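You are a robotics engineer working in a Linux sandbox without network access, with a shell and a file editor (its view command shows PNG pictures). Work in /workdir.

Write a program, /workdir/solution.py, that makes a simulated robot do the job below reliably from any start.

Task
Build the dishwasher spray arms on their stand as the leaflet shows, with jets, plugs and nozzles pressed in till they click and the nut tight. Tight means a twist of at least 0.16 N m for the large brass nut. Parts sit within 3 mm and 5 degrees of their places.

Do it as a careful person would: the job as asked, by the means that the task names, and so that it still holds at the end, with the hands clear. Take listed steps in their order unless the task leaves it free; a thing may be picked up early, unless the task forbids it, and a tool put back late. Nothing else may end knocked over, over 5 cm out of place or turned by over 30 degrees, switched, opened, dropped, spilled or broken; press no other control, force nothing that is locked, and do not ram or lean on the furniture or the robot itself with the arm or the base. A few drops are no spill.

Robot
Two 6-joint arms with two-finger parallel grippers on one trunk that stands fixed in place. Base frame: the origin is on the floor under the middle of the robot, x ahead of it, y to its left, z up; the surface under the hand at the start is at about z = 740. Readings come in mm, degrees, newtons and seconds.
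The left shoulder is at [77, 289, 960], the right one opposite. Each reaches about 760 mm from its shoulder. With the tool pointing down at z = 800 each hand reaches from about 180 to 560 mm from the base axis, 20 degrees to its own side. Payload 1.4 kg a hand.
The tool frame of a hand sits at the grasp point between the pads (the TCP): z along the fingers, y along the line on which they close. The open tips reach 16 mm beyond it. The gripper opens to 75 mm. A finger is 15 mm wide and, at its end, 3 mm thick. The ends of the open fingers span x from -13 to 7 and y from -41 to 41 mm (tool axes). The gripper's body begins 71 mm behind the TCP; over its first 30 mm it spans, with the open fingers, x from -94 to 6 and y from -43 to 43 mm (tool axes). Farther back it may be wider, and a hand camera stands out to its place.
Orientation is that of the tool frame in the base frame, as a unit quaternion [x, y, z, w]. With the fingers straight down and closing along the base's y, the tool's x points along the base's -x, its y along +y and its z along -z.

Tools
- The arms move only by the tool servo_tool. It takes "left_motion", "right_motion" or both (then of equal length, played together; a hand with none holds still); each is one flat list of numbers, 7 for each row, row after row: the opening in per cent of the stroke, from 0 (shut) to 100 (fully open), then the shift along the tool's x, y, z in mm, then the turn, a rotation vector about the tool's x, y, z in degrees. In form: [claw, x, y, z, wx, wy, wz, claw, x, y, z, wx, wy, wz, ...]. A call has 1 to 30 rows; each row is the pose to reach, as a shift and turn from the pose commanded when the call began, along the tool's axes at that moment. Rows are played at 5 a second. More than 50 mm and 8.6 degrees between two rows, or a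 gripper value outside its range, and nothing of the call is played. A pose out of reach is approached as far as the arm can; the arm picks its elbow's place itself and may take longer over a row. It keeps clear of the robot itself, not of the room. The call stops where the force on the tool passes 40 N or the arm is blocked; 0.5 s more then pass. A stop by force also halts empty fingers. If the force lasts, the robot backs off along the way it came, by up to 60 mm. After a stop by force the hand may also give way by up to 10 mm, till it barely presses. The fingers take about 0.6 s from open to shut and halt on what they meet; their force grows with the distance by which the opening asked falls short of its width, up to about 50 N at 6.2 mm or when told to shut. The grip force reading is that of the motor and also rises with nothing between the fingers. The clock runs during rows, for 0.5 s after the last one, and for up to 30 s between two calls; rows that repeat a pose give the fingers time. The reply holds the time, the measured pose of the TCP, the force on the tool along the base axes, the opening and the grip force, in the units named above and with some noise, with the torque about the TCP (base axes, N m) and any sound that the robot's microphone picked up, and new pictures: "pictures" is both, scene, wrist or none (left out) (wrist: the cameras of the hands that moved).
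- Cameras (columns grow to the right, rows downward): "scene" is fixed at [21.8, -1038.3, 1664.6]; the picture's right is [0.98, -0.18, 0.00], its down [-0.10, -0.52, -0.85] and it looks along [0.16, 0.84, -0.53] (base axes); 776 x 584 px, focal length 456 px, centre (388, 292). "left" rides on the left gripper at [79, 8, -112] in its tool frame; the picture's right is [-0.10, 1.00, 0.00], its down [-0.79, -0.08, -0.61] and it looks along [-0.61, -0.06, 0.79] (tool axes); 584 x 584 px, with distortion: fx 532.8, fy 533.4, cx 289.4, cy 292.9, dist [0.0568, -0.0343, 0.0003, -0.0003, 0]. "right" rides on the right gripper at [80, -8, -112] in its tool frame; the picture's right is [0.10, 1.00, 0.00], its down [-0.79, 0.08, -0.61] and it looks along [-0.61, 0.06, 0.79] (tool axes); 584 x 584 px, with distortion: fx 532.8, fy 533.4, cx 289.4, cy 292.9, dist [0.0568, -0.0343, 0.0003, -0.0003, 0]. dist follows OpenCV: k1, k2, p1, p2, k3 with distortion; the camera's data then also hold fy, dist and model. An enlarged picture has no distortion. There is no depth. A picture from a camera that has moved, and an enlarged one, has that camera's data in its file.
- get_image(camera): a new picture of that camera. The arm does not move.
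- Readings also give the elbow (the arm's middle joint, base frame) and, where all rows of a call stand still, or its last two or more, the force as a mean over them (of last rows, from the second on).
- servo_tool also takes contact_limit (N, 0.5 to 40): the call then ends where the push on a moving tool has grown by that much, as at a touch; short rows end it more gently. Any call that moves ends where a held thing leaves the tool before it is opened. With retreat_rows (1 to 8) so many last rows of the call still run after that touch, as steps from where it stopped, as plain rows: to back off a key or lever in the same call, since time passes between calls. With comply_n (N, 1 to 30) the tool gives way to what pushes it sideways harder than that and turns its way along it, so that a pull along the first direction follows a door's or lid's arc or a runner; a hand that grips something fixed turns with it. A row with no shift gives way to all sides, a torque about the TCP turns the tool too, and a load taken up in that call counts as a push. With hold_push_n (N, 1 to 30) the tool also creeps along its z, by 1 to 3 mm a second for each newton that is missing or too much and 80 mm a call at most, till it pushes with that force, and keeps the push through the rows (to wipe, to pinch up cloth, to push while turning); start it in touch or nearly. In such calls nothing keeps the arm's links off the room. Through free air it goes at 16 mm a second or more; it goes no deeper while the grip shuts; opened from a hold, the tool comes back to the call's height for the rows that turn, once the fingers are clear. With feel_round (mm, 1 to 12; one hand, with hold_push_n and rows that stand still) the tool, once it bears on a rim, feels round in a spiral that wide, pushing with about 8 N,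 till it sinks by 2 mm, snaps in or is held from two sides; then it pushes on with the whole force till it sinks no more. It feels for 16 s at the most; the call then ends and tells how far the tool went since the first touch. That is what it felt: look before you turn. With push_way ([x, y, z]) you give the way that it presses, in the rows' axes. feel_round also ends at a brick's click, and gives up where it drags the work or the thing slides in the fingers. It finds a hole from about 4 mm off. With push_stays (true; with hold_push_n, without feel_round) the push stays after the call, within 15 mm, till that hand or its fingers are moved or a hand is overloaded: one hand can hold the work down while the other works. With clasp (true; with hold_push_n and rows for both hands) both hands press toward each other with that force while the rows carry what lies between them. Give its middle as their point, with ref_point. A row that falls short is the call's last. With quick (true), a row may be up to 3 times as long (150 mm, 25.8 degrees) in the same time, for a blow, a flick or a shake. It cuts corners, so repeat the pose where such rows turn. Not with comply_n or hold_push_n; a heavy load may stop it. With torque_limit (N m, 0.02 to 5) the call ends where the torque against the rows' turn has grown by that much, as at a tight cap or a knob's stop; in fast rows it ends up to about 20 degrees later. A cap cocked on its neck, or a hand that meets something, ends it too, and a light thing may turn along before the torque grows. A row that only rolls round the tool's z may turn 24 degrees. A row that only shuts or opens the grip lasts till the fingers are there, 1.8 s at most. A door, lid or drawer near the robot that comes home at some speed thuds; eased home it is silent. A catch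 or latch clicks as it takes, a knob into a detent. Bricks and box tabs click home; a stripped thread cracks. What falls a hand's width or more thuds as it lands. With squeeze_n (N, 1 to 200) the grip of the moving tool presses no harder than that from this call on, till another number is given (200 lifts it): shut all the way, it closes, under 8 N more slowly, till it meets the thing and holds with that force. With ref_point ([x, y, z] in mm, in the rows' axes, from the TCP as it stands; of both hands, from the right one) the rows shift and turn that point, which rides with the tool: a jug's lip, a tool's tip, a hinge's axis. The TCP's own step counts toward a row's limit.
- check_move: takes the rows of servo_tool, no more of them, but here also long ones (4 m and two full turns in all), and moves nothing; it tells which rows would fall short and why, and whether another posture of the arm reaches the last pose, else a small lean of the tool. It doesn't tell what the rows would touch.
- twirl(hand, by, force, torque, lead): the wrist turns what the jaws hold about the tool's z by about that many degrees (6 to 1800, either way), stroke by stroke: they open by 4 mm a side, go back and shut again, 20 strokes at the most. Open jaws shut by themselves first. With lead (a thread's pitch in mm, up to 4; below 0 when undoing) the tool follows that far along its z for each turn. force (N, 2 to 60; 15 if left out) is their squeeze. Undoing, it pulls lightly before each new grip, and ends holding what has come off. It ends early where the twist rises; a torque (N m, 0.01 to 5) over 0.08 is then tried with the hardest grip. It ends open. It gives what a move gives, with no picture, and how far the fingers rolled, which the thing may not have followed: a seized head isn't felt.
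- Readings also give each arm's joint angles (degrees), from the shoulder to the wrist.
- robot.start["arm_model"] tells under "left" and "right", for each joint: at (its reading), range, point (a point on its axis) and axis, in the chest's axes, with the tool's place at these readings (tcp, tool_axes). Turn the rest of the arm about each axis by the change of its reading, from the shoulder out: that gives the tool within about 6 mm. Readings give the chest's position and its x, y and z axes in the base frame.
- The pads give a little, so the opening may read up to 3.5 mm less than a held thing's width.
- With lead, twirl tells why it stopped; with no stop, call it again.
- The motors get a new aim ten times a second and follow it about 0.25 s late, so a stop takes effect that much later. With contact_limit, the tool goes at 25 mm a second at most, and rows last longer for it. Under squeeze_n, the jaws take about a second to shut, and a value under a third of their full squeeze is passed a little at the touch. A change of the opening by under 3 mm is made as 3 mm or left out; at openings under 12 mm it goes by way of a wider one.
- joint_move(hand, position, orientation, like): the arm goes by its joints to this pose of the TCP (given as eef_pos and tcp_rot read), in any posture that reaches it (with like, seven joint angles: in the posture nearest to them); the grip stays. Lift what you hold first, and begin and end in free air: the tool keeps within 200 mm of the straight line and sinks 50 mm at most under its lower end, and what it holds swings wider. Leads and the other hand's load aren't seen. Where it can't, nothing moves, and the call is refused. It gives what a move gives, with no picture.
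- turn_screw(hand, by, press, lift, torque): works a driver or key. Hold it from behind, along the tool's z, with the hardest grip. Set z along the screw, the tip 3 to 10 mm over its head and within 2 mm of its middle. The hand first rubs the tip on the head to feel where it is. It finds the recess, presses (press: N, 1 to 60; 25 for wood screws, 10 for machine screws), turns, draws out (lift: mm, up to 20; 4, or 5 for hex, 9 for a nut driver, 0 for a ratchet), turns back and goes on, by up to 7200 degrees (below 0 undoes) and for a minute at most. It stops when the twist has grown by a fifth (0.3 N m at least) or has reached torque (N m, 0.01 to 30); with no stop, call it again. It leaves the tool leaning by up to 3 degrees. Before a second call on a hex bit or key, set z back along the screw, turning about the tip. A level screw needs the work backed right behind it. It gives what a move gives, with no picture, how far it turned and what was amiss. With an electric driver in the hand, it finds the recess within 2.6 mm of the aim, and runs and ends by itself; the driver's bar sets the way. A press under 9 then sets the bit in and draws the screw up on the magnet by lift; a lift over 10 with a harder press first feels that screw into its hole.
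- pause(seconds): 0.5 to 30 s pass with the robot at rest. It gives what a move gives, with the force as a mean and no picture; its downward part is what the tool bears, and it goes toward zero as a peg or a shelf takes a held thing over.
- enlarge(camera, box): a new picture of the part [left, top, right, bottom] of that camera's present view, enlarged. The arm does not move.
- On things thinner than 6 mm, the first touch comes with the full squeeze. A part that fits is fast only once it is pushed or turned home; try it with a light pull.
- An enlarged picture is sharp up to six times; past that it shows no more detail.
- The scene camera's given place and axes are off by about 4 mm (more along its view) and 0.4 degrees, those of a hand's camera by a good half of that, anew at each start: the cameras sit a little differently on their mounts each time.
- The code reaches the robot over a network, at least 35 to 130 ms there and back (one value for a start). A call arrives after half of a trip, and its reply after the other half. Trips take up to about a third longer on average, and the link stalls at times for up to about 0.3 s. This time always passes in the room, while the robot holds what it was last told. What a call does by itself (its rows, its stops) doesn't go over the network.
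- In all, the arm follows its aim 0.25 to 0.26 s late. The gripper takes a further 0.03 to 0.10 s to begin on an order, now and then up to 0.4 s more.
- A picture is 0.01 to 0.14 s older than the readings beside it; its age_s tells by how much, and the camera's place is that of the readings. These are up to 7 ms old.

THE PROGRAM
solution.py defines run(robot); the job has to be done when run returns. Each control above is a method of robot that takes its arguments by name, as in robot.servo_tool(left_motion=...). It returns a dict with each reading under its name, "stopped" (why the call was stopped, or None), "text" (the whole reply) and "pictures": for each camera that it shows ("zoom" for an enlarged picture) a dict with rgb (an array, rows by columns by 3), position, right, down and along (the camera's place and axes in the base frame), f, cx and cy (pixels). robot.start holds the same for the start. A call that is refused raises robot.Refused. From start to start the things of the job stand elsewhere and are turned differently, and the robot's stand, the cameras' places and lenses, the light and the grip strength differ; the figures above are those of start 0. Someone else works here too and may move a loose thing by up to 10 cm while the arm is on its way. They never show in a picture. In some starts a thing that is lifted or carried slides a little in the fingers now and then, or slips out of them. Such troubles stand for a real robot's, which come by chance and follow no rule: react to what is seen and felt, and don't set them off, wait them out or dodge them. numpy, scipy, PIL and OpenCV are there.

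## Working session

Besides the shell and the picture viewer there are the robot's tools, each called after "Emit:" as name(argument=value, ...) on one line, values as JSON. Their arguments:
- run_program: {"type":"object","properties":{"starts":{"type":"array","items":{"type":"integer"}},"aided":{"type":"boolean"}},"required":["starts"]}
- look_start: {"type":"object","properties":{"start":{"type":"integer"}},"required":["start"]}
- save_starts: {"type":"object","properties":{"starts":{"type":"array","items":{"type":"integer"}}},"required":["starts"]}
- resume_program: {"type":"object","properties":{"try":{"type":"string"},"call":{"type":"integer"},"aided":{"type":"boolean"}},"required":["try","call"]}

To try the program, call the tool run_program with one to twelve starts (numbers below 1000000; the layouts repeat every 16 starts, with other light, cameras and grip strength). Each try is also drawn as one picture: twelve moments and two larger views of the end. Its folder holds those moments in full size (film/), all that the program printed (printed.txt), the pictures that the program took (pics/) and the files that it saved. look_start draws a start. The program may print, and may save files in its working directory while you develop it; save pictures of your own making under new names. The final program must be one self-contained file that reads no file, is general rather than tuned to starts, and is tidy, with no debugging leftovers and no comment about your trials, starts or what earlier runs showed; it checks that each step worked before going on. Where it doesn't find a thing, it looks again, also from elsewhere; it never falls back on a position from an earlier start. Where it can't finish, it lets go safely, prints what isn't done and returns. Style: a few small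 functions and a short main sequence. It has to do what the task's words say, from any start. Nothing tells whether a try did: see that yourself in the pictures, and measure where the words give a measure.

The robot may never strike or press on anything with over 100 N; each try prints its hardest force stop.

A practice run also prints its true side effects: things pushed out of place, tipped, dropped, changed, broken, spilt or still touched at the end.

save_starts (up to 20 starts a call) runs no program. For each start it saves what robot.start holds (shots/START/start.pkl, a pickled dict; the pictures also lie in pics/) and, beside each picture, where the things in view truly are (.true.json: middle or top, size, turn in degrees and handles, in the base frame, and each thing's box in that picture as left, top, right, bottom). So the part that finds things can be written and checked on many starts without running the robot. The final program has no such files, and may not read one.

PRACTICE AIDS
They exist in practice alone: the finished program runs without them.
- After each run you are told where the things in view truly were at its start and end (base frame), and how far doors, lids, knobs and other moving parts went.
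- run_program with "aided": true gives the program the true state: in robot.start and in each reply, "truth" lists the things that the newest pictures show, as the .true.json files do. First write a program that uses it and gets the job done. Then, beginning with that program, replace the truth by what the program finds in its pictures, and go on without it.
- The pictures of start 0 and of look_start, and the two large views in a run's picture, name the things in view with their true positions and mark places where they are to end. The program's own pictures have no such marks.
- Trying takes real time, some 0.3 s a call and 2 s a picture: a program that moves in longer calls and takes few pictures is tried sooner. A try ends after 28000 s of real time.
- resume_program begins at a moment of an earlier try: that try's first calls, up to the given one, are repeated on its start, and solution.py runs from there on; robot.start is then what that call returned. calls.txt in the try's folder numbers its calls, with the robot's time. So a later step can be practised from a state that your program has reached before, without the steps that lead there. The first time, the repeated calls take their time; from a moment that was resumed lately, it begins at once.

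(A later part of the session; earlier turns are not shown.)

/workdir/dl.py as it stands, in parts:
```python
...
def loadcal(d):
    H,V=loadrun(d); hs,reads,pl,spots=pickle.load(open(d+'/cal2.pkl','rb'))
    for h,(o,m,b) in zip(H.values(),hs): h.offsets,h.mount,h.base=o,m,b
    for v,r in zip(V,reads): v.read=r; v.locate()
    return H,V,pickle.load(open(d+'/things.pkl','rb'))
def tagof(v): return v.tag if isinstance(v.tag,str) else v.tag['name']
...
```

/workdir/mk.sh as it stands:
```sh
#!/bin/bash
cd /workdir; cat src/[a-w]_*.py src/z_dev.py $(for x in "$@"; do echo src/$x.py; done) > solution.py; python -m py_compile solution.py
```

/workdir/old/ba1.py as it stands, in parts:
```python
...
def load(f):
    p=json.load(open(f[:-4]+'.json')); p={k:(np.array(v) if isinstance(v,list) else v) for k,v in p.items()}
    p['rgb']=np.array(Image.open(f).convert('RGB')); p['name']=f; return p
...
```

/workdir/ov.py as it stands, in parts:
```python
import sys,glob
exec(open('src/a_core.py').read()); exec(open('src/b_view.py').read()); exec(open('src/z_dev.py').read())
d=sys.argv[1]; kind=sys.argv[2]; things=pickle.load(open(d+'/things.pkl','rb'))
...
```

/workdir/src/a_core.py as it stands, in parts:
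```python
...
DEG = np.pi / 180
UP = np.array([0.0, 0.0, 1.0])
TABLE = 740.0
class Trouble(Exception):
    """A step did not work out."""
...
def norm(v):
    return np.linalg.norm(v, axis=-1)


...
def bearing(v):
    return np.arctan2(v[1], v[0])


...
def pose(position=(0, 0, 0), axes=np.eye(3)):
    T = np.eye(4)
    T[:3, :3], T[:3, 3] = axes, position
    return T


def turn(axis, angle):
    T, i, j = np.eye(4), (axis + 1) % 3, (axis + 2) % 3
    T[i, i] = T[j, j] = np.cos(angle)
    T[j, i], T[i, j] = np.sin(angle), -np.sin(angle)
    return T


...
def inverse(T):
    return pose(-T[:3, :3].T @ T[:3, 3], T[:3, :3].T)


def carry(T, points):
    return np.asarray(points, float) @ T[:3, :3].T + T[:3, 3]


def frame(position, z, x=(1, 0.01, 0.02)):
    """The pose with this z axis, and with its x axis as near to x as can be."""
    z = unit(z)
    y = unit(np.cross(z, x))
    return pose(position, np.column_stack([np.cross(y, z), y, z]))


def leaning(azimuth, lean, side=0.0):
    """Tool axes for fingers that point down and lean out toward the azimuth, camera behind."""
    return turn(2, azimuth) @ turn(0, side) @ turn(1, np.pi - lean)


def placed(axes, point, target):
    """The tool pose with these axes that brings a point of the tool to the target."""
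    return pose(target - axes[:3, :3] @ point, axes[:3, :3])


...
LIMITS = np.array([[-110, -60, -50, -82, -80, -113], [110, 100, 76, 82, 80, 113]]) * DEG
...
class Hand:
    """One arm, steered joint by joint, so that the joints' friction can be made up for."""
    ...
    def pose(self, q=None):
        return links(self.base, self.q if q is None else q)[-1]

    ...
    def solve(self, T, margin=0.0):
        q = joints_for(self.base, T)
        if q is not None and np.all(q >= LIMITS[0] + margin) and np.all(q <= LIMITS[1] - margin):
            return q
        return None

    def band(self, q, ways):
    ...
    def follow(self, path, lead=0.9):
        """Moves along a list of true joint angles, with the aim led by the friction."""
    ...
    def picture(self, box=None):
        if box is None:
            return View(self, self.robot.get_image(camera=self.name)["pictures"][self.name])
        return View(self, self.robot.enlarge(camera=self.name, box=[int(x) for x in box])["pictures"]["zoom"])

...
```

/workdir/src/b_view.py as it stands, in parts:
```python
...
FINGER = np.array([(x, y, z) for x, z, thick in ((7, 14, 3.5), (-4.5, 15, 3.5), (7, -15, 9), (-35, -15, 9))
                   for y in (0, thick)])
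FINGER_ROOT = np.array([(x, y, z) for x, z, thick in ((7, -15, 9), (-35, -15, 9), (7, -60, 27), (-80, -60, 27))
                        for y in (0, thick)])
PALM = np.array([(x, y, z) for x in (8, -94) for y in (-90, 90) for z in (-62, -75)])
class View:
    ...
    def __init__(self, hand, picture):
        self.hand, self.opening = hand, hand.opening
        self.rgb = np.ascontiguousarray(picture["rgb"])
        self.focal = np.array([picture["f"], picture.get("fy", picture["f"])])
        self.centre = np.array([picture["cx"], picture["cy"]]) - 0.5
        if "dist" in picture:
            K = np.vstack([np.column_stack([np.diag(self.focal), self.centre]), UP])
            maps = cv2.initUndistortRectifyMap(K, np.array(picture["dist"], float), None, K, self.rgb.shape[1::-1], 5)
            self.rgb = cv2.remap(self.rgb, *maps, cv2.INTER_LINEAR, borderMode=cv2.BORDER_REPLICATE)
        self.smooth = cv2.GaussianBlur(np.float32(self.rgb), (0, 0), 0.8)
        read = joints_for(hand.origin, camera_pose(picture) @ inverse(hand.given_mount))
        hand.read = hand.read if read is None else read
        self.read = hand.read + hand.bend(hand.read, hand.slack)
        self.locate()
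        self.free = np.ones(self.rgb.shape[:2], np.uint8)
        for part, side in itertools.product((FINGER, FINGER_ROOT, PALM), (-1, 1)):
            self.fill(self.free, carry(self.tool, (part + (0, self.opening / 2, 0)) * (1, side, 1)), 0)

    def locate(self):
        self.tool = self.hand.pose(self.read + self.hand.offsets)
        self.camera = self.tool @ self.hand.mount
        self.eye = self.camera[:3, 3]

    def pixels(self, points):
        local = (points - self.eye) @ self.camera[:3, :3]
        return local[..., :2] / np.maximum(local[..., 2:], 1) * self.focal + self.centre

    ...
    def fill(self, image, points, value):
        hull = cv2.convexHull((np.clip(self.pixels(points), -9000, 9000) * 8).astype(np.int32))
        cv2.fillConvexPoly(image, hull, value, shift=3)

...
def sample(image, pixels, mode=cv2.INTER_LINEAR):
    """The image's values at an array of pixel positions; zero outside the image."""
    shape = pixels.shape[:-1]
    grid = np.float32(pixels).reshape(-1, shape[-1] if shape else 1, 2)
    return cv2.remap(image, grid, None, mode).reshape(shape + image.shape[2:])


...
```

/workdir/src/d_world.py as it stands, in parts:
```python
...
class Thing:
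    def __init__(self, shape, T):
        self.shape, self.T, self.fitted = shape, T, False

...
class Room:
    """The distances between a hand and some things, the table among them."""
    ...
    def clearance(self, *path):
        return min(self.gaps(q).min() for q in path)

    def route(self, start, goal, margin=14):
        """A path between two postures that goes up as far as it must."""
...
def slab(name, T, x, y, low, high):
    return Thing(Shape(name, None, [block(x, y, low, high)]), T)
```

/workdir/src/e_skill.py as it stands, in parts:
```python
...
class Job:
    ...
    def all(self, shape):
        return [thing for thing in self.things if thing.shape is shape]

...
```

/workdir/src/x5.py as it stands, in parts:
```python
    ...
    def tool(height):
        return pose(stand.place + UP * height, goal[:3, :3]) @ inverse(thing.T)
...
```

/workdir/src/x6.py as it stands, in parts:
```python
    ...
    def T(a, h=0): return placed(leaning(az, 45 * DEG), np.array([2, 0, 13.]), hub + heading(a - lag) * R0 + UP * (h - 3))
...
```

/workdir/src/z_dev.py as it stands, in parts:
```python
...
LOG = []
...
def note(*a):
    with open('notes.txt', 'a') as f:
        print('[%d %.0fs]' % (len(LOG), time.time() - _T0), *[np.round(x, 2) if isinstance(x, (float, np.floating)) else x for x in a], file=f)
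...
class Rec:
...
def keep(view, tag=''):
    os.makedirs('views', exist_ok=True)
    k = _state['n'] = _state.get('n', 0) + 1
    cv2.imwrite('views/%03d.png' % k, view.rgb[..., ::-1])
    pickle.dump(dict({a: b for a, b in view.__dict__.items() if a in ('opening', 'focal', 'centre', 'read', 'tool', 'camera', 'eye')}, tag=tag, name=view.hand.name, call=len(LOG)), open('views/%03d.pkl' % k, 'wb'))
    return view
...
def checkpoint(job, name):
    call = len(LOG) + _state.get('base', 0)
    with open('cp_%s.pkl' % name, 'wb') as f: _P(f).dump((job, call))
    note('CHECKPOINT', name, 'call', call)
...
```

```bash
cd /workdir; cat src/x3.py; cat > t.py <<'E'
from dl import *
def mosaic(V,z,res=1.0):
    xs=np.arange(760,180,-res); ys=np.arange(640,-600,-res)
    P=np.dstack([*np.meshgrid(ys,xs)[::-1],np.full((len(xs),len(ys)),z)])
    best=np.zeros(P.shape[:2]); out=np.zeros(P.shape,np.uint8)
    for v in V:
        px=v.pixels(P); w=sample(v.free,px,cv2.INTER_NEAREST)*(v.eye[2]-z)/norm(P-v.eye)**2*(((P-v.eye)@v.camera[:3,2])>50)
        out[w>best]=sample(v.rgb,px)[w>best]; best=np.maximum(best,w)
    return out
ims=[]
for s in (2,4,11):
    H,V,things=loadcal('runs/008_start%d'%s)
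    W=[v for v in V if tagof(v)!='leaf' and v.focal[0]<600]; print([(tagof(v),v.eye.round(),v.camera[:3,2].round(1)) for v in W][:12] if s==2 else len(W))
    ims.append(mosaic(W,760.))
cv2.imwrite('v/m.png',np.vstack(ims)[...,::-1])
E
python t.py
```

```text
def looking(hand, eye, target, roll):
    camera = frame(eye, np.subtract(target, eye), np.cross(UP, np.subtract(target, eye))) @ turn(2, roll) @ turn(0, -0.17)
    return hand.solve(camera @ inverse(hand.mount), 2 * DEG)
def run(robot):
    rb = Rec(robot, 900)
    try:
        hands = [Hand(rb, n) for n in ('left', 'right')]
        park = {h: h.solve(pose((250, 440 * h.side, 1000)) @ leaning(0.5 * h.side, 0)) for h in hands}
        hands[1].follow(hands[1].sweep(park[hands[1]]))
        stand = np.array([t for t in robot.start['truth'] if 'stand' in t['name']][0]['centre'])
        h = hands[0]
        tg = stand + (225, 100, 50)
        q = looking(h, tg + (-260, 70, 130), tg, 0)
        h.follow(h.sweep(q))
        for k in range(5):
            keep(h.picture(), 'rest')
            if k > 1: h.take(rb.pause(seconds=1))
        h.play([h.read.copy()] * 2)
        for j in range(6):
            for s in (1, 1, -1, -1, 1, -1):
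                aim = h.read.copy(); way = np.eye(6)[j] * s
                h.play([aim + h.band(h.q, way) + way * 1.2 * DEG] * 3)
                keep(h.picture(), (j, s))
    finally:
        rb.save()
[('leaf2', array([467.,  37., 922.]), array([ 1. ,  0.3, -0.1])), ('table', array([ 331.,  378., 1067.]), array([ 0.7, -0.1, -0.7])), ('table', array([ 439.,  152., 1023.]), array([ 0. , -0.6, -0.8])), ('table', array([415., 427., 961.]), array([ 0.3, -0.6, -0.7])), ('leaf2', array([531., 113., 916.]), array([ 1. , -0.1, -0.1])), ('table', array([382., 170., 939.]), array([ 0.4,  0.7, -0.6])), ('table', array([ 365.,  193., 1028.]), array([ 0.4, -0.6, -0.7])), ('table', array([ 377.,  432., 1030.]), array([ 0.4, -0.6, -0.7])), ('leaf2', array([548., 270., 869.]), array([ 0.9, -0.5,  0.1])), ('table', array([369., 414., 960.]), array([ 0.6, -0.5, -0.7])), ('table', array([ 327.,  142., 1053.]), array([ 0.3, -0.5, -0.8])), ('table', array([434., 427., 975.]), array([ 0.3, -0.6, -0.7]))]
68
68
```

View /workdir/v/m.png

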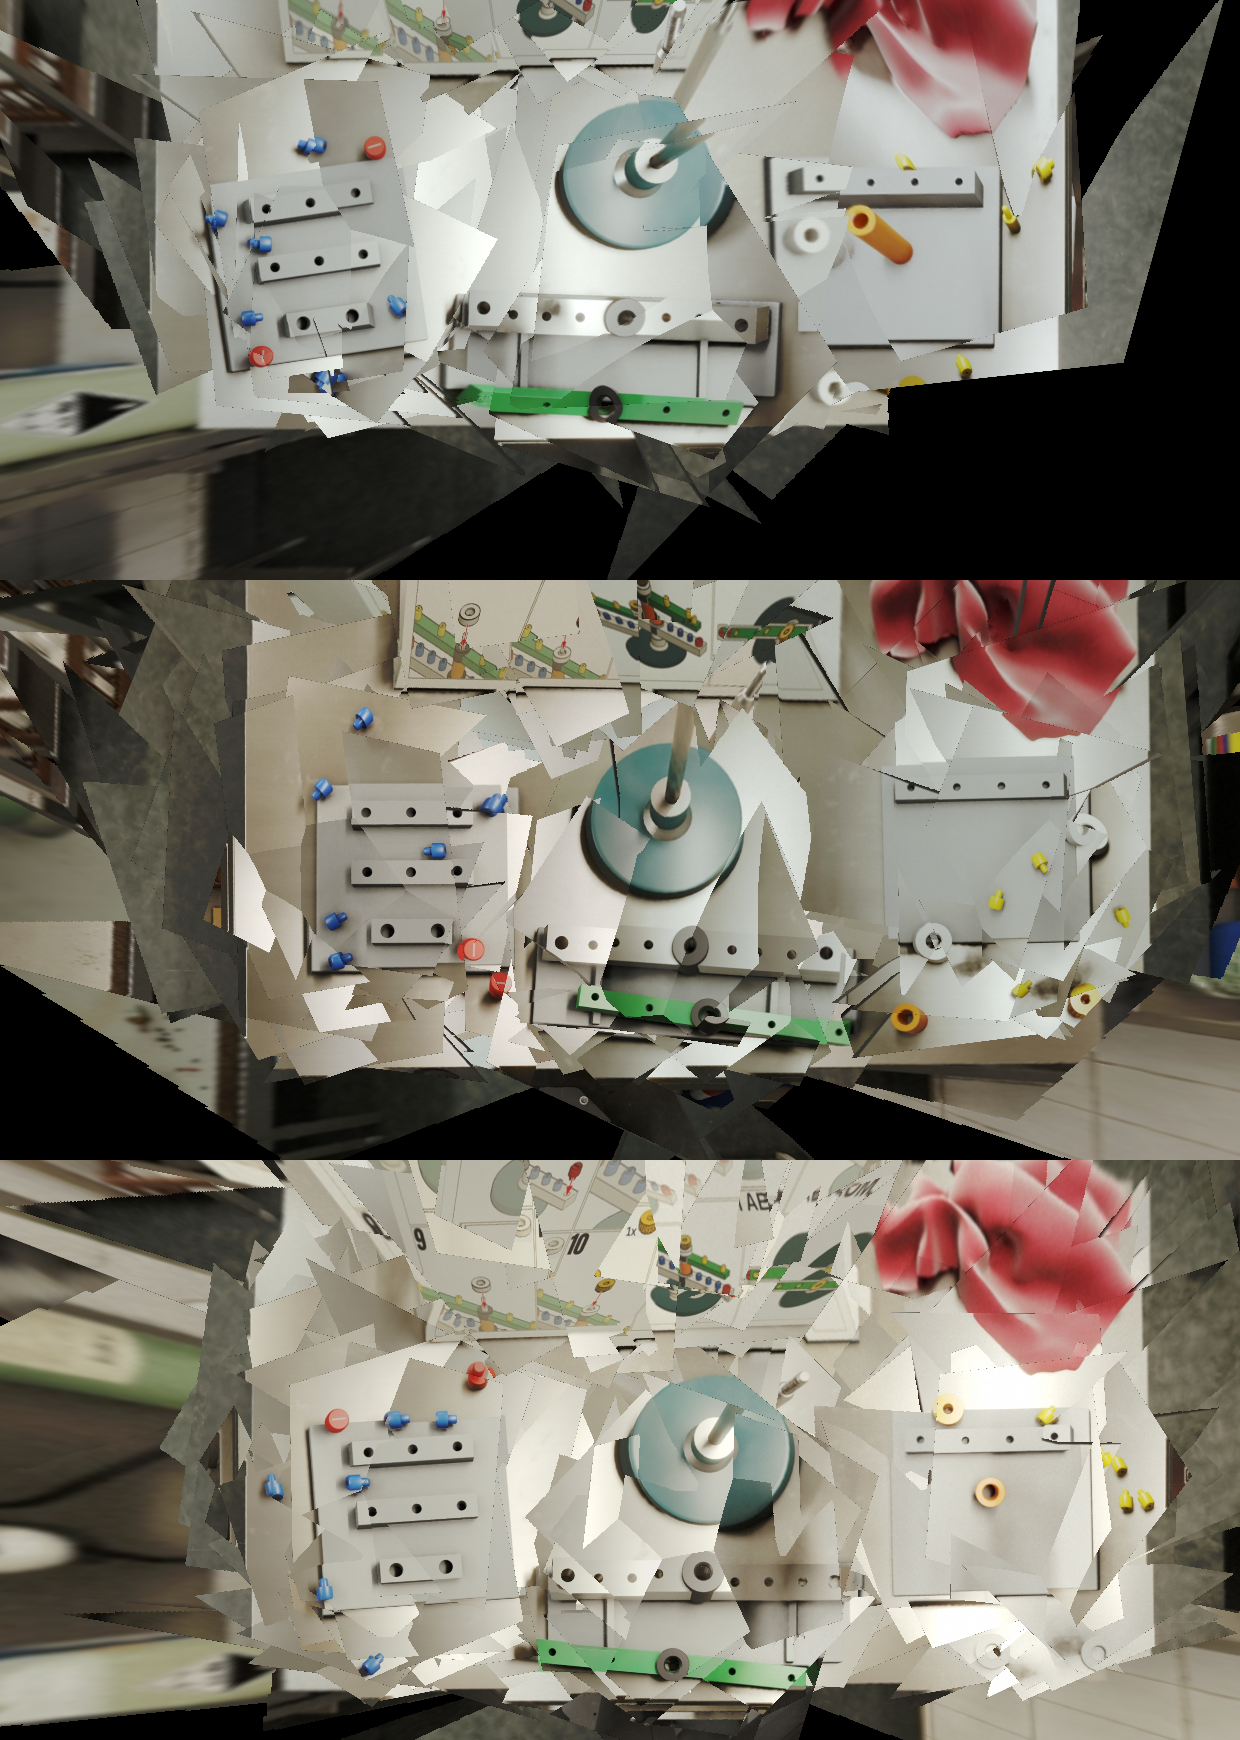

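```bash
cd /workdir; mkdir -p old; cp -r src old/src_a; git init -q . 2>/dev/null; mv src/e_skill.py src/x[1-9].py old/; python - <<'E'
s=open('src/a_core.py').read()
s=s.replace('''        if q is not None and np.all(q >= LIMITS[0] + margin) and np.all(q <= LIMITS[1] - margin):
            return q
        return None
''','''        return q if q is not None and self.leeway(q).min() >= margin else None

    def leeway(self, q):
        return np.minimum(q - self.offsets - LIMITS[0], LIMITS[1] - q + self.offsets)

    def strain(self, q):
        """Grows as the joints near their limits and as the arm stretches out."""
        return np.sum(np.exp(-self.leeway(q) / (7 * DEG))) + np.exp((q[2] + 55 * DEG) / (-7 * DEG))
''')
open('src/a_core.py','w').write(s)
s=open('src/b_view.py').read()
a=s.index('        self.free = np.ones'); b=s.index('    def locate')
s=s[:a]+'''        self.unmask()

    def unmask(self, parts=(FINGER, FINGER_ROOT, PALM)):
        """Marks all of the picture as free but for these parts of the hand."""
        self.free = np.ones(self.rgb.shape[:2], np.uint8)
        for part, side in itertools.product(parts, (-1, 1)):
            self.fill(self.free, carry(self.tool, (part + (0, self.opening / 2, 0)) * (1, side, 1)), 0)

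'''+s[b:]
open('src/b_view.py','w').write(s)
s=open('src/d_world.py').read()
s=s.replace('self.shape, self.T, self.fitted = shape, T, False','self.shape, self.T, self.loose = shape, T, True')
open('src/d_world.py','w').write(s)
E
cat > src/f_bench.py <<'E'


# ---------------------------------------------------------------- looking about

class Bench:
    """The two hands and what is known of the things on the table."""

    def __init__(self, robot):
        self.hands = [Hand(robot, name) for name in ("left", "right")]
        self.things = [slab("table", pose((600, 0, TABLE)), 900, 900, -40, 0)]

    def room(self, hand, *skip, gap=None):
        return Room([thing for thing in self.things if thing is not hand.load and thing not in skip], hand, gap, hand.load)

    def park(self, hand):
        q = hand.solve(pose((250, 440 * hand.side, 1000)) @ leaning(0.5 * hand.side, 0))
        if abs(q - hand.q).max() > 5 * DEG:
            hand.follow(self.room(hand).route(hand.q, q))

    def travel(self, hand, q, *skip):
        """Moves one hand to a posture, with the other one out of its way."""
        if q is None:
            raise Trouble("out of reach")
        self.park(self.hands[hand.side > 0])
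        hand.follow(self.room(hand, *skip).route(hand.q, q))

    def calibrate(self, target):
        views = []
        for hand in self.hands:
            self.park(self.hands[hand.side > 0])
            for q in leaflet_postures(hand, target):
                hand.follow(hand.sweep(q))
                views.append(hand.picture())
        (_, normal), spots = calibrate(self.hands, views)
        self.leaflet = slab("leaflet", frame(np.median(spots, 0), normal, UP), 190, 260, -3, 20)
        self.things.append(self.leaflet)

    def sight(self, hand, point, distance, aside=0.0):
        """Brings a hand's camera to look down on a point, turned by about `aside` from straight ahead."""
        spot, ways = carry(hand.mount @ turn(0, 0.2), UP * distance), []
        for azimuth, lean in itertools.product(np.arange(-90, 91, 22.5) * DEG, np.arange(-25, 46, 10) * DEG):
            q = hand.solve(placed(leaning(bearing(point - hand.base) + azimuth, lean), spot, point), 4 * DEG)
            if q is not None:
                ways.append((hand.strain(q) + lean + 0.5 * abs(azimuth - aside), q))
        room = self.room(hand)
        self.travel(hand, next((q for _, q in sorted(ways, key=cheapest) if room.clearance(q) > 15), None))

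    def sweep(self, aside):
        """Pictures of the whole table."""
        views = []
        for hand in sorted(self.hands, key=lambda hand: abs(hand.pose()[1, 3])):
            for x, y in ((560, 70), (340, 70), (340, 270), (340, 460), (560, 460), (560, 270)):
                self.sight(hand, np.array([x, y * hand.side, TABLE]), 370, aside)
                views.append(keep(hand.picture(), 'sweep'))
        return views


def cheapest(way):
    return way[0]


def leaflet_postures(hand, target):
    """Postures, high over the table, that show the leaflet with every joint at many angles."""
    postures = []
    for x, y, z, roll in ((300, 60, 1120, 0), (330, 260, 1100, 75), (420, 160, 1030, -40), (330, -20, 1020, -80),
                          (430, 10, 1120, 45), (360, 330, 1000, 0), (260, 160, 1060, 100), (400, 230, 1150, -90)):
        eye = np.array([x, y * hand.side, z])
        level = frame(eye, target - eye, np.cross(UP, target - eye))
        rolled = (hand.solve(level @ turn(2, roll * hand.side * share * DEG) @ turn(0, -0.17) @ inverse(hand.mount), 2 * DEG)
                  for share in (1, 0.8, 0.6, 0.3))
        postures += [q for q in rolled if q is not None and hand.pose(q)[2, 3] > 915][:1]
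    return sorted(postures, key=lambda q: q[5])
E
cat > src/x1.py <<'E'
def run(robot):
    rb = Rec(robot, 1500)
    try:
        b = Bench(rb); b.calibrate(np.array([760, 110, 860.]))
        b.things.append(slab('unknown', pose((600, 0, TABLE)), 900, 900, 0, 155))
        V = b.sweep(0); note([(v.eye.round(), v.tool[2, 3].round()) for v in V]); b.things.pop(); checkpoint(b, 'swept')
        V = b.things.append(slab('unknown', pose((600, 0, TABLE)), 900, 900, 0, 155)) or b.sweep(0.9)
    except Exception as e:
        import traceback; note(traceback.format_exc()[-600:])
    finally:
        seen = {(t['name'], tuple(t['centre'])): t for t in rb.start['truth'] + [t for n, k, o in LOG for t in o.get('truth', [])] if t['centre'][2] > 700}
        pickle.dump(list(seen.values()), open('things.pkl', 'wb'))
E
./mk.sh x1; cat > t.py <<'E'
from dl import *
exec(open('src/f_bench.py').read())
class FR:
    start=pickle.load(open('/workdir/shots/0/start.pkl','rb'))
b=Bench(FR()); b.things.append(slab('unknown', pose((600, 0, TABLE)), 900, 900, 0, 155))
def travel(hand,q): print(None if q is None else ((hand.pose(q)@hand.mount)[:3,2:].T.round(1).tolist(),hand.pose(q)[2,3].round(),(q/DEG).round()))
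b.travel=travel; Hand.picture=lambda s:None; keep=lambda *a:None
b.hands=b.hands[:1]; b.sweep(0); b.sweep(0.9)
E
python t.py
```

```text
([[0.7, -0.4, -0.6], [345.7, 186.5, 1018.2]], np.float64(930.0), array([-23.,  28.,  -9.,  57.,  -0.,   1.]))
([[0.5, -0.5, -0.7], [202.5, 204.1, 1056.2]], np.float64(951.0), array([-38.,   3.,  18.,  65.,  -0.,   2.]))
([[0.7, -0.1, -0.7], [151.5, 306.6, 1056.2]], np.float64(951.0), array([ -4., -15.,  34.,  67.,  -0.,   2.]))
([[0.6, 0.3, -0.7], [165.8, 379.2, 1056.2]], np.float64(951.0), array([32., -6., 26., 65., -0.,  2.]))
([[0.8, 0.2, -0.6], [323.2, 401.4, 1018.2]], np.float64(930.0), array([19., 22., -1., 54., -0.,  1.]))
([[0.8, -0.1, -0.6], [318.0, 300.9, 1018.2]], np.float64(930.0), array([-2., 16.,  6., 52., -0.,  1.]))
([[0.8, -0.1, -0.6], [317.4, 95.7, 1018.2]], np.float64(930.0), array([-31.,  30., -13.,  60.,   7., -28.]))
([[0.7, 0.0, -0.7], [148.0, 67.6, 1056.2]], np.float64(951.0), array([-48.,   7.,  13.,  67.,   4., -53.]))
([[0.6, 0.4, -0.7], [180.8, 162.6, 1056.2]], np.float64(951.0), array([-18., -10.,  30.,  68.,   4., -56.]))
([[0.2, 0.6, -0.7], [273.9, 279.7, 1056.2]], np.float64(951.0), array([ 20.,  -1.,  22.,  67.,   4., -55.]))
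([[0.4, 0.7, -0.6], [434.0, 251.1, 1018.2]], np.float64(930.0), array([  6.,  34., -20.,  67.,  13., -56.]))
([[0.6, 0.5, -0.6], [367.1, 120.7, 1018.2]], np.float64(930.0), array([-16.,  28., -11.,  64.,  13., -57.]))
```

```bash
cd /workdir; sed -i 's/np.arange(-25, 46, 10)/np.arange(-35, 46, 10)/; s/0.5 \* abs(azimuth - aside)/0.4 * abs(azimuth - aside)/; s/self.sight(hand, np.array(\[x, y \* hand.side, TABLE\]), 370, aside)/self.sight(hand, np.array([x, y * hand.side, TABLE]), 370, aside * hand.side)/' src/f_bench.py; sed -i 's/b.sweep(0); b.sweep(0.9)/b.sweep(1.3); b.sweep(-1.3)/' t.py;  python t.py | sed 's/np.float64//; s/array//'
```

```text
([[0.8, -0.1, -0.6], [317.4, 95.7, 1018.2]], (930.0), ([-31.,  30., -13.,  60.,   7., -28.]))
([[0.3, 0.3, -0.9], [281.9, 25.0, 1102.6]], (973.0), ([-30.,  20.,  -4.,  76., -15., -80.]))
([[0.1, 0.4, -0.9], [316.1, 200.5, 1102.6]], (973.0), ([  7.,   3.,  17.,  73., -15., -77.]))
([[-0.1, 0.4, -0.9], [361.4, 389.7, 1102.6]], (973.0), ([ 41.,  11.,   7.,  74., -15., -79.]))
([[0.4, 0.7, -0.6], [434.0, 251.1, 1018.2]], (930.0), ([  6.,  34., -20.,  67.,  13., -56.]))
([[0.6, 0.5, -0.6], [367.1, 120.7, 1018.2]], (930.0), ([-16.,  28., -11.,  64.,  13., -57.]))
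([[0.5, -0.6, -0.6], [406.6, 259.7, 1018.2]], (930.0), ([-17.,  33., -17.,  61.,  -8.,  30.]))
([[-0.3, -0.6, -0.7], [411.2, 248.4, 1056.2]], (951.0), ([-28.,  17.,   1.,  71.,  -5.,  79.]))
([[-0.1, -0.4, -0.9], [363.9, 339.5, 1102.6]], (973.0), ([-18.,   7.,  13.,  74.,  15.,  78.]))
([[0.1, -0.4, -0.9], [318.6, 530.3, 1102.6]], (973.0), ([19., 15.,  3., 75., 15., 79.]))
([[0.8, -0.1, -0.6], [318.8, 496.4, 1018.2]], (930.0), ([26., 26., -8., 58., -8., 30.]))
([[0.5, -0.6, -0.6], [410.7, 462.9, 1018.2]], (930.0), ([ 11.,  32., -17.,  67., -13.,  58.]))
```

```bash
cd /workdir; sed -i 's/b.sweep(0)/b.sweep(1.3)/; s/b.sweep(0.9)/b.sweep(-1.3)/' src/x1.py; ./mk.sh x1
```

```text
(no output)
```

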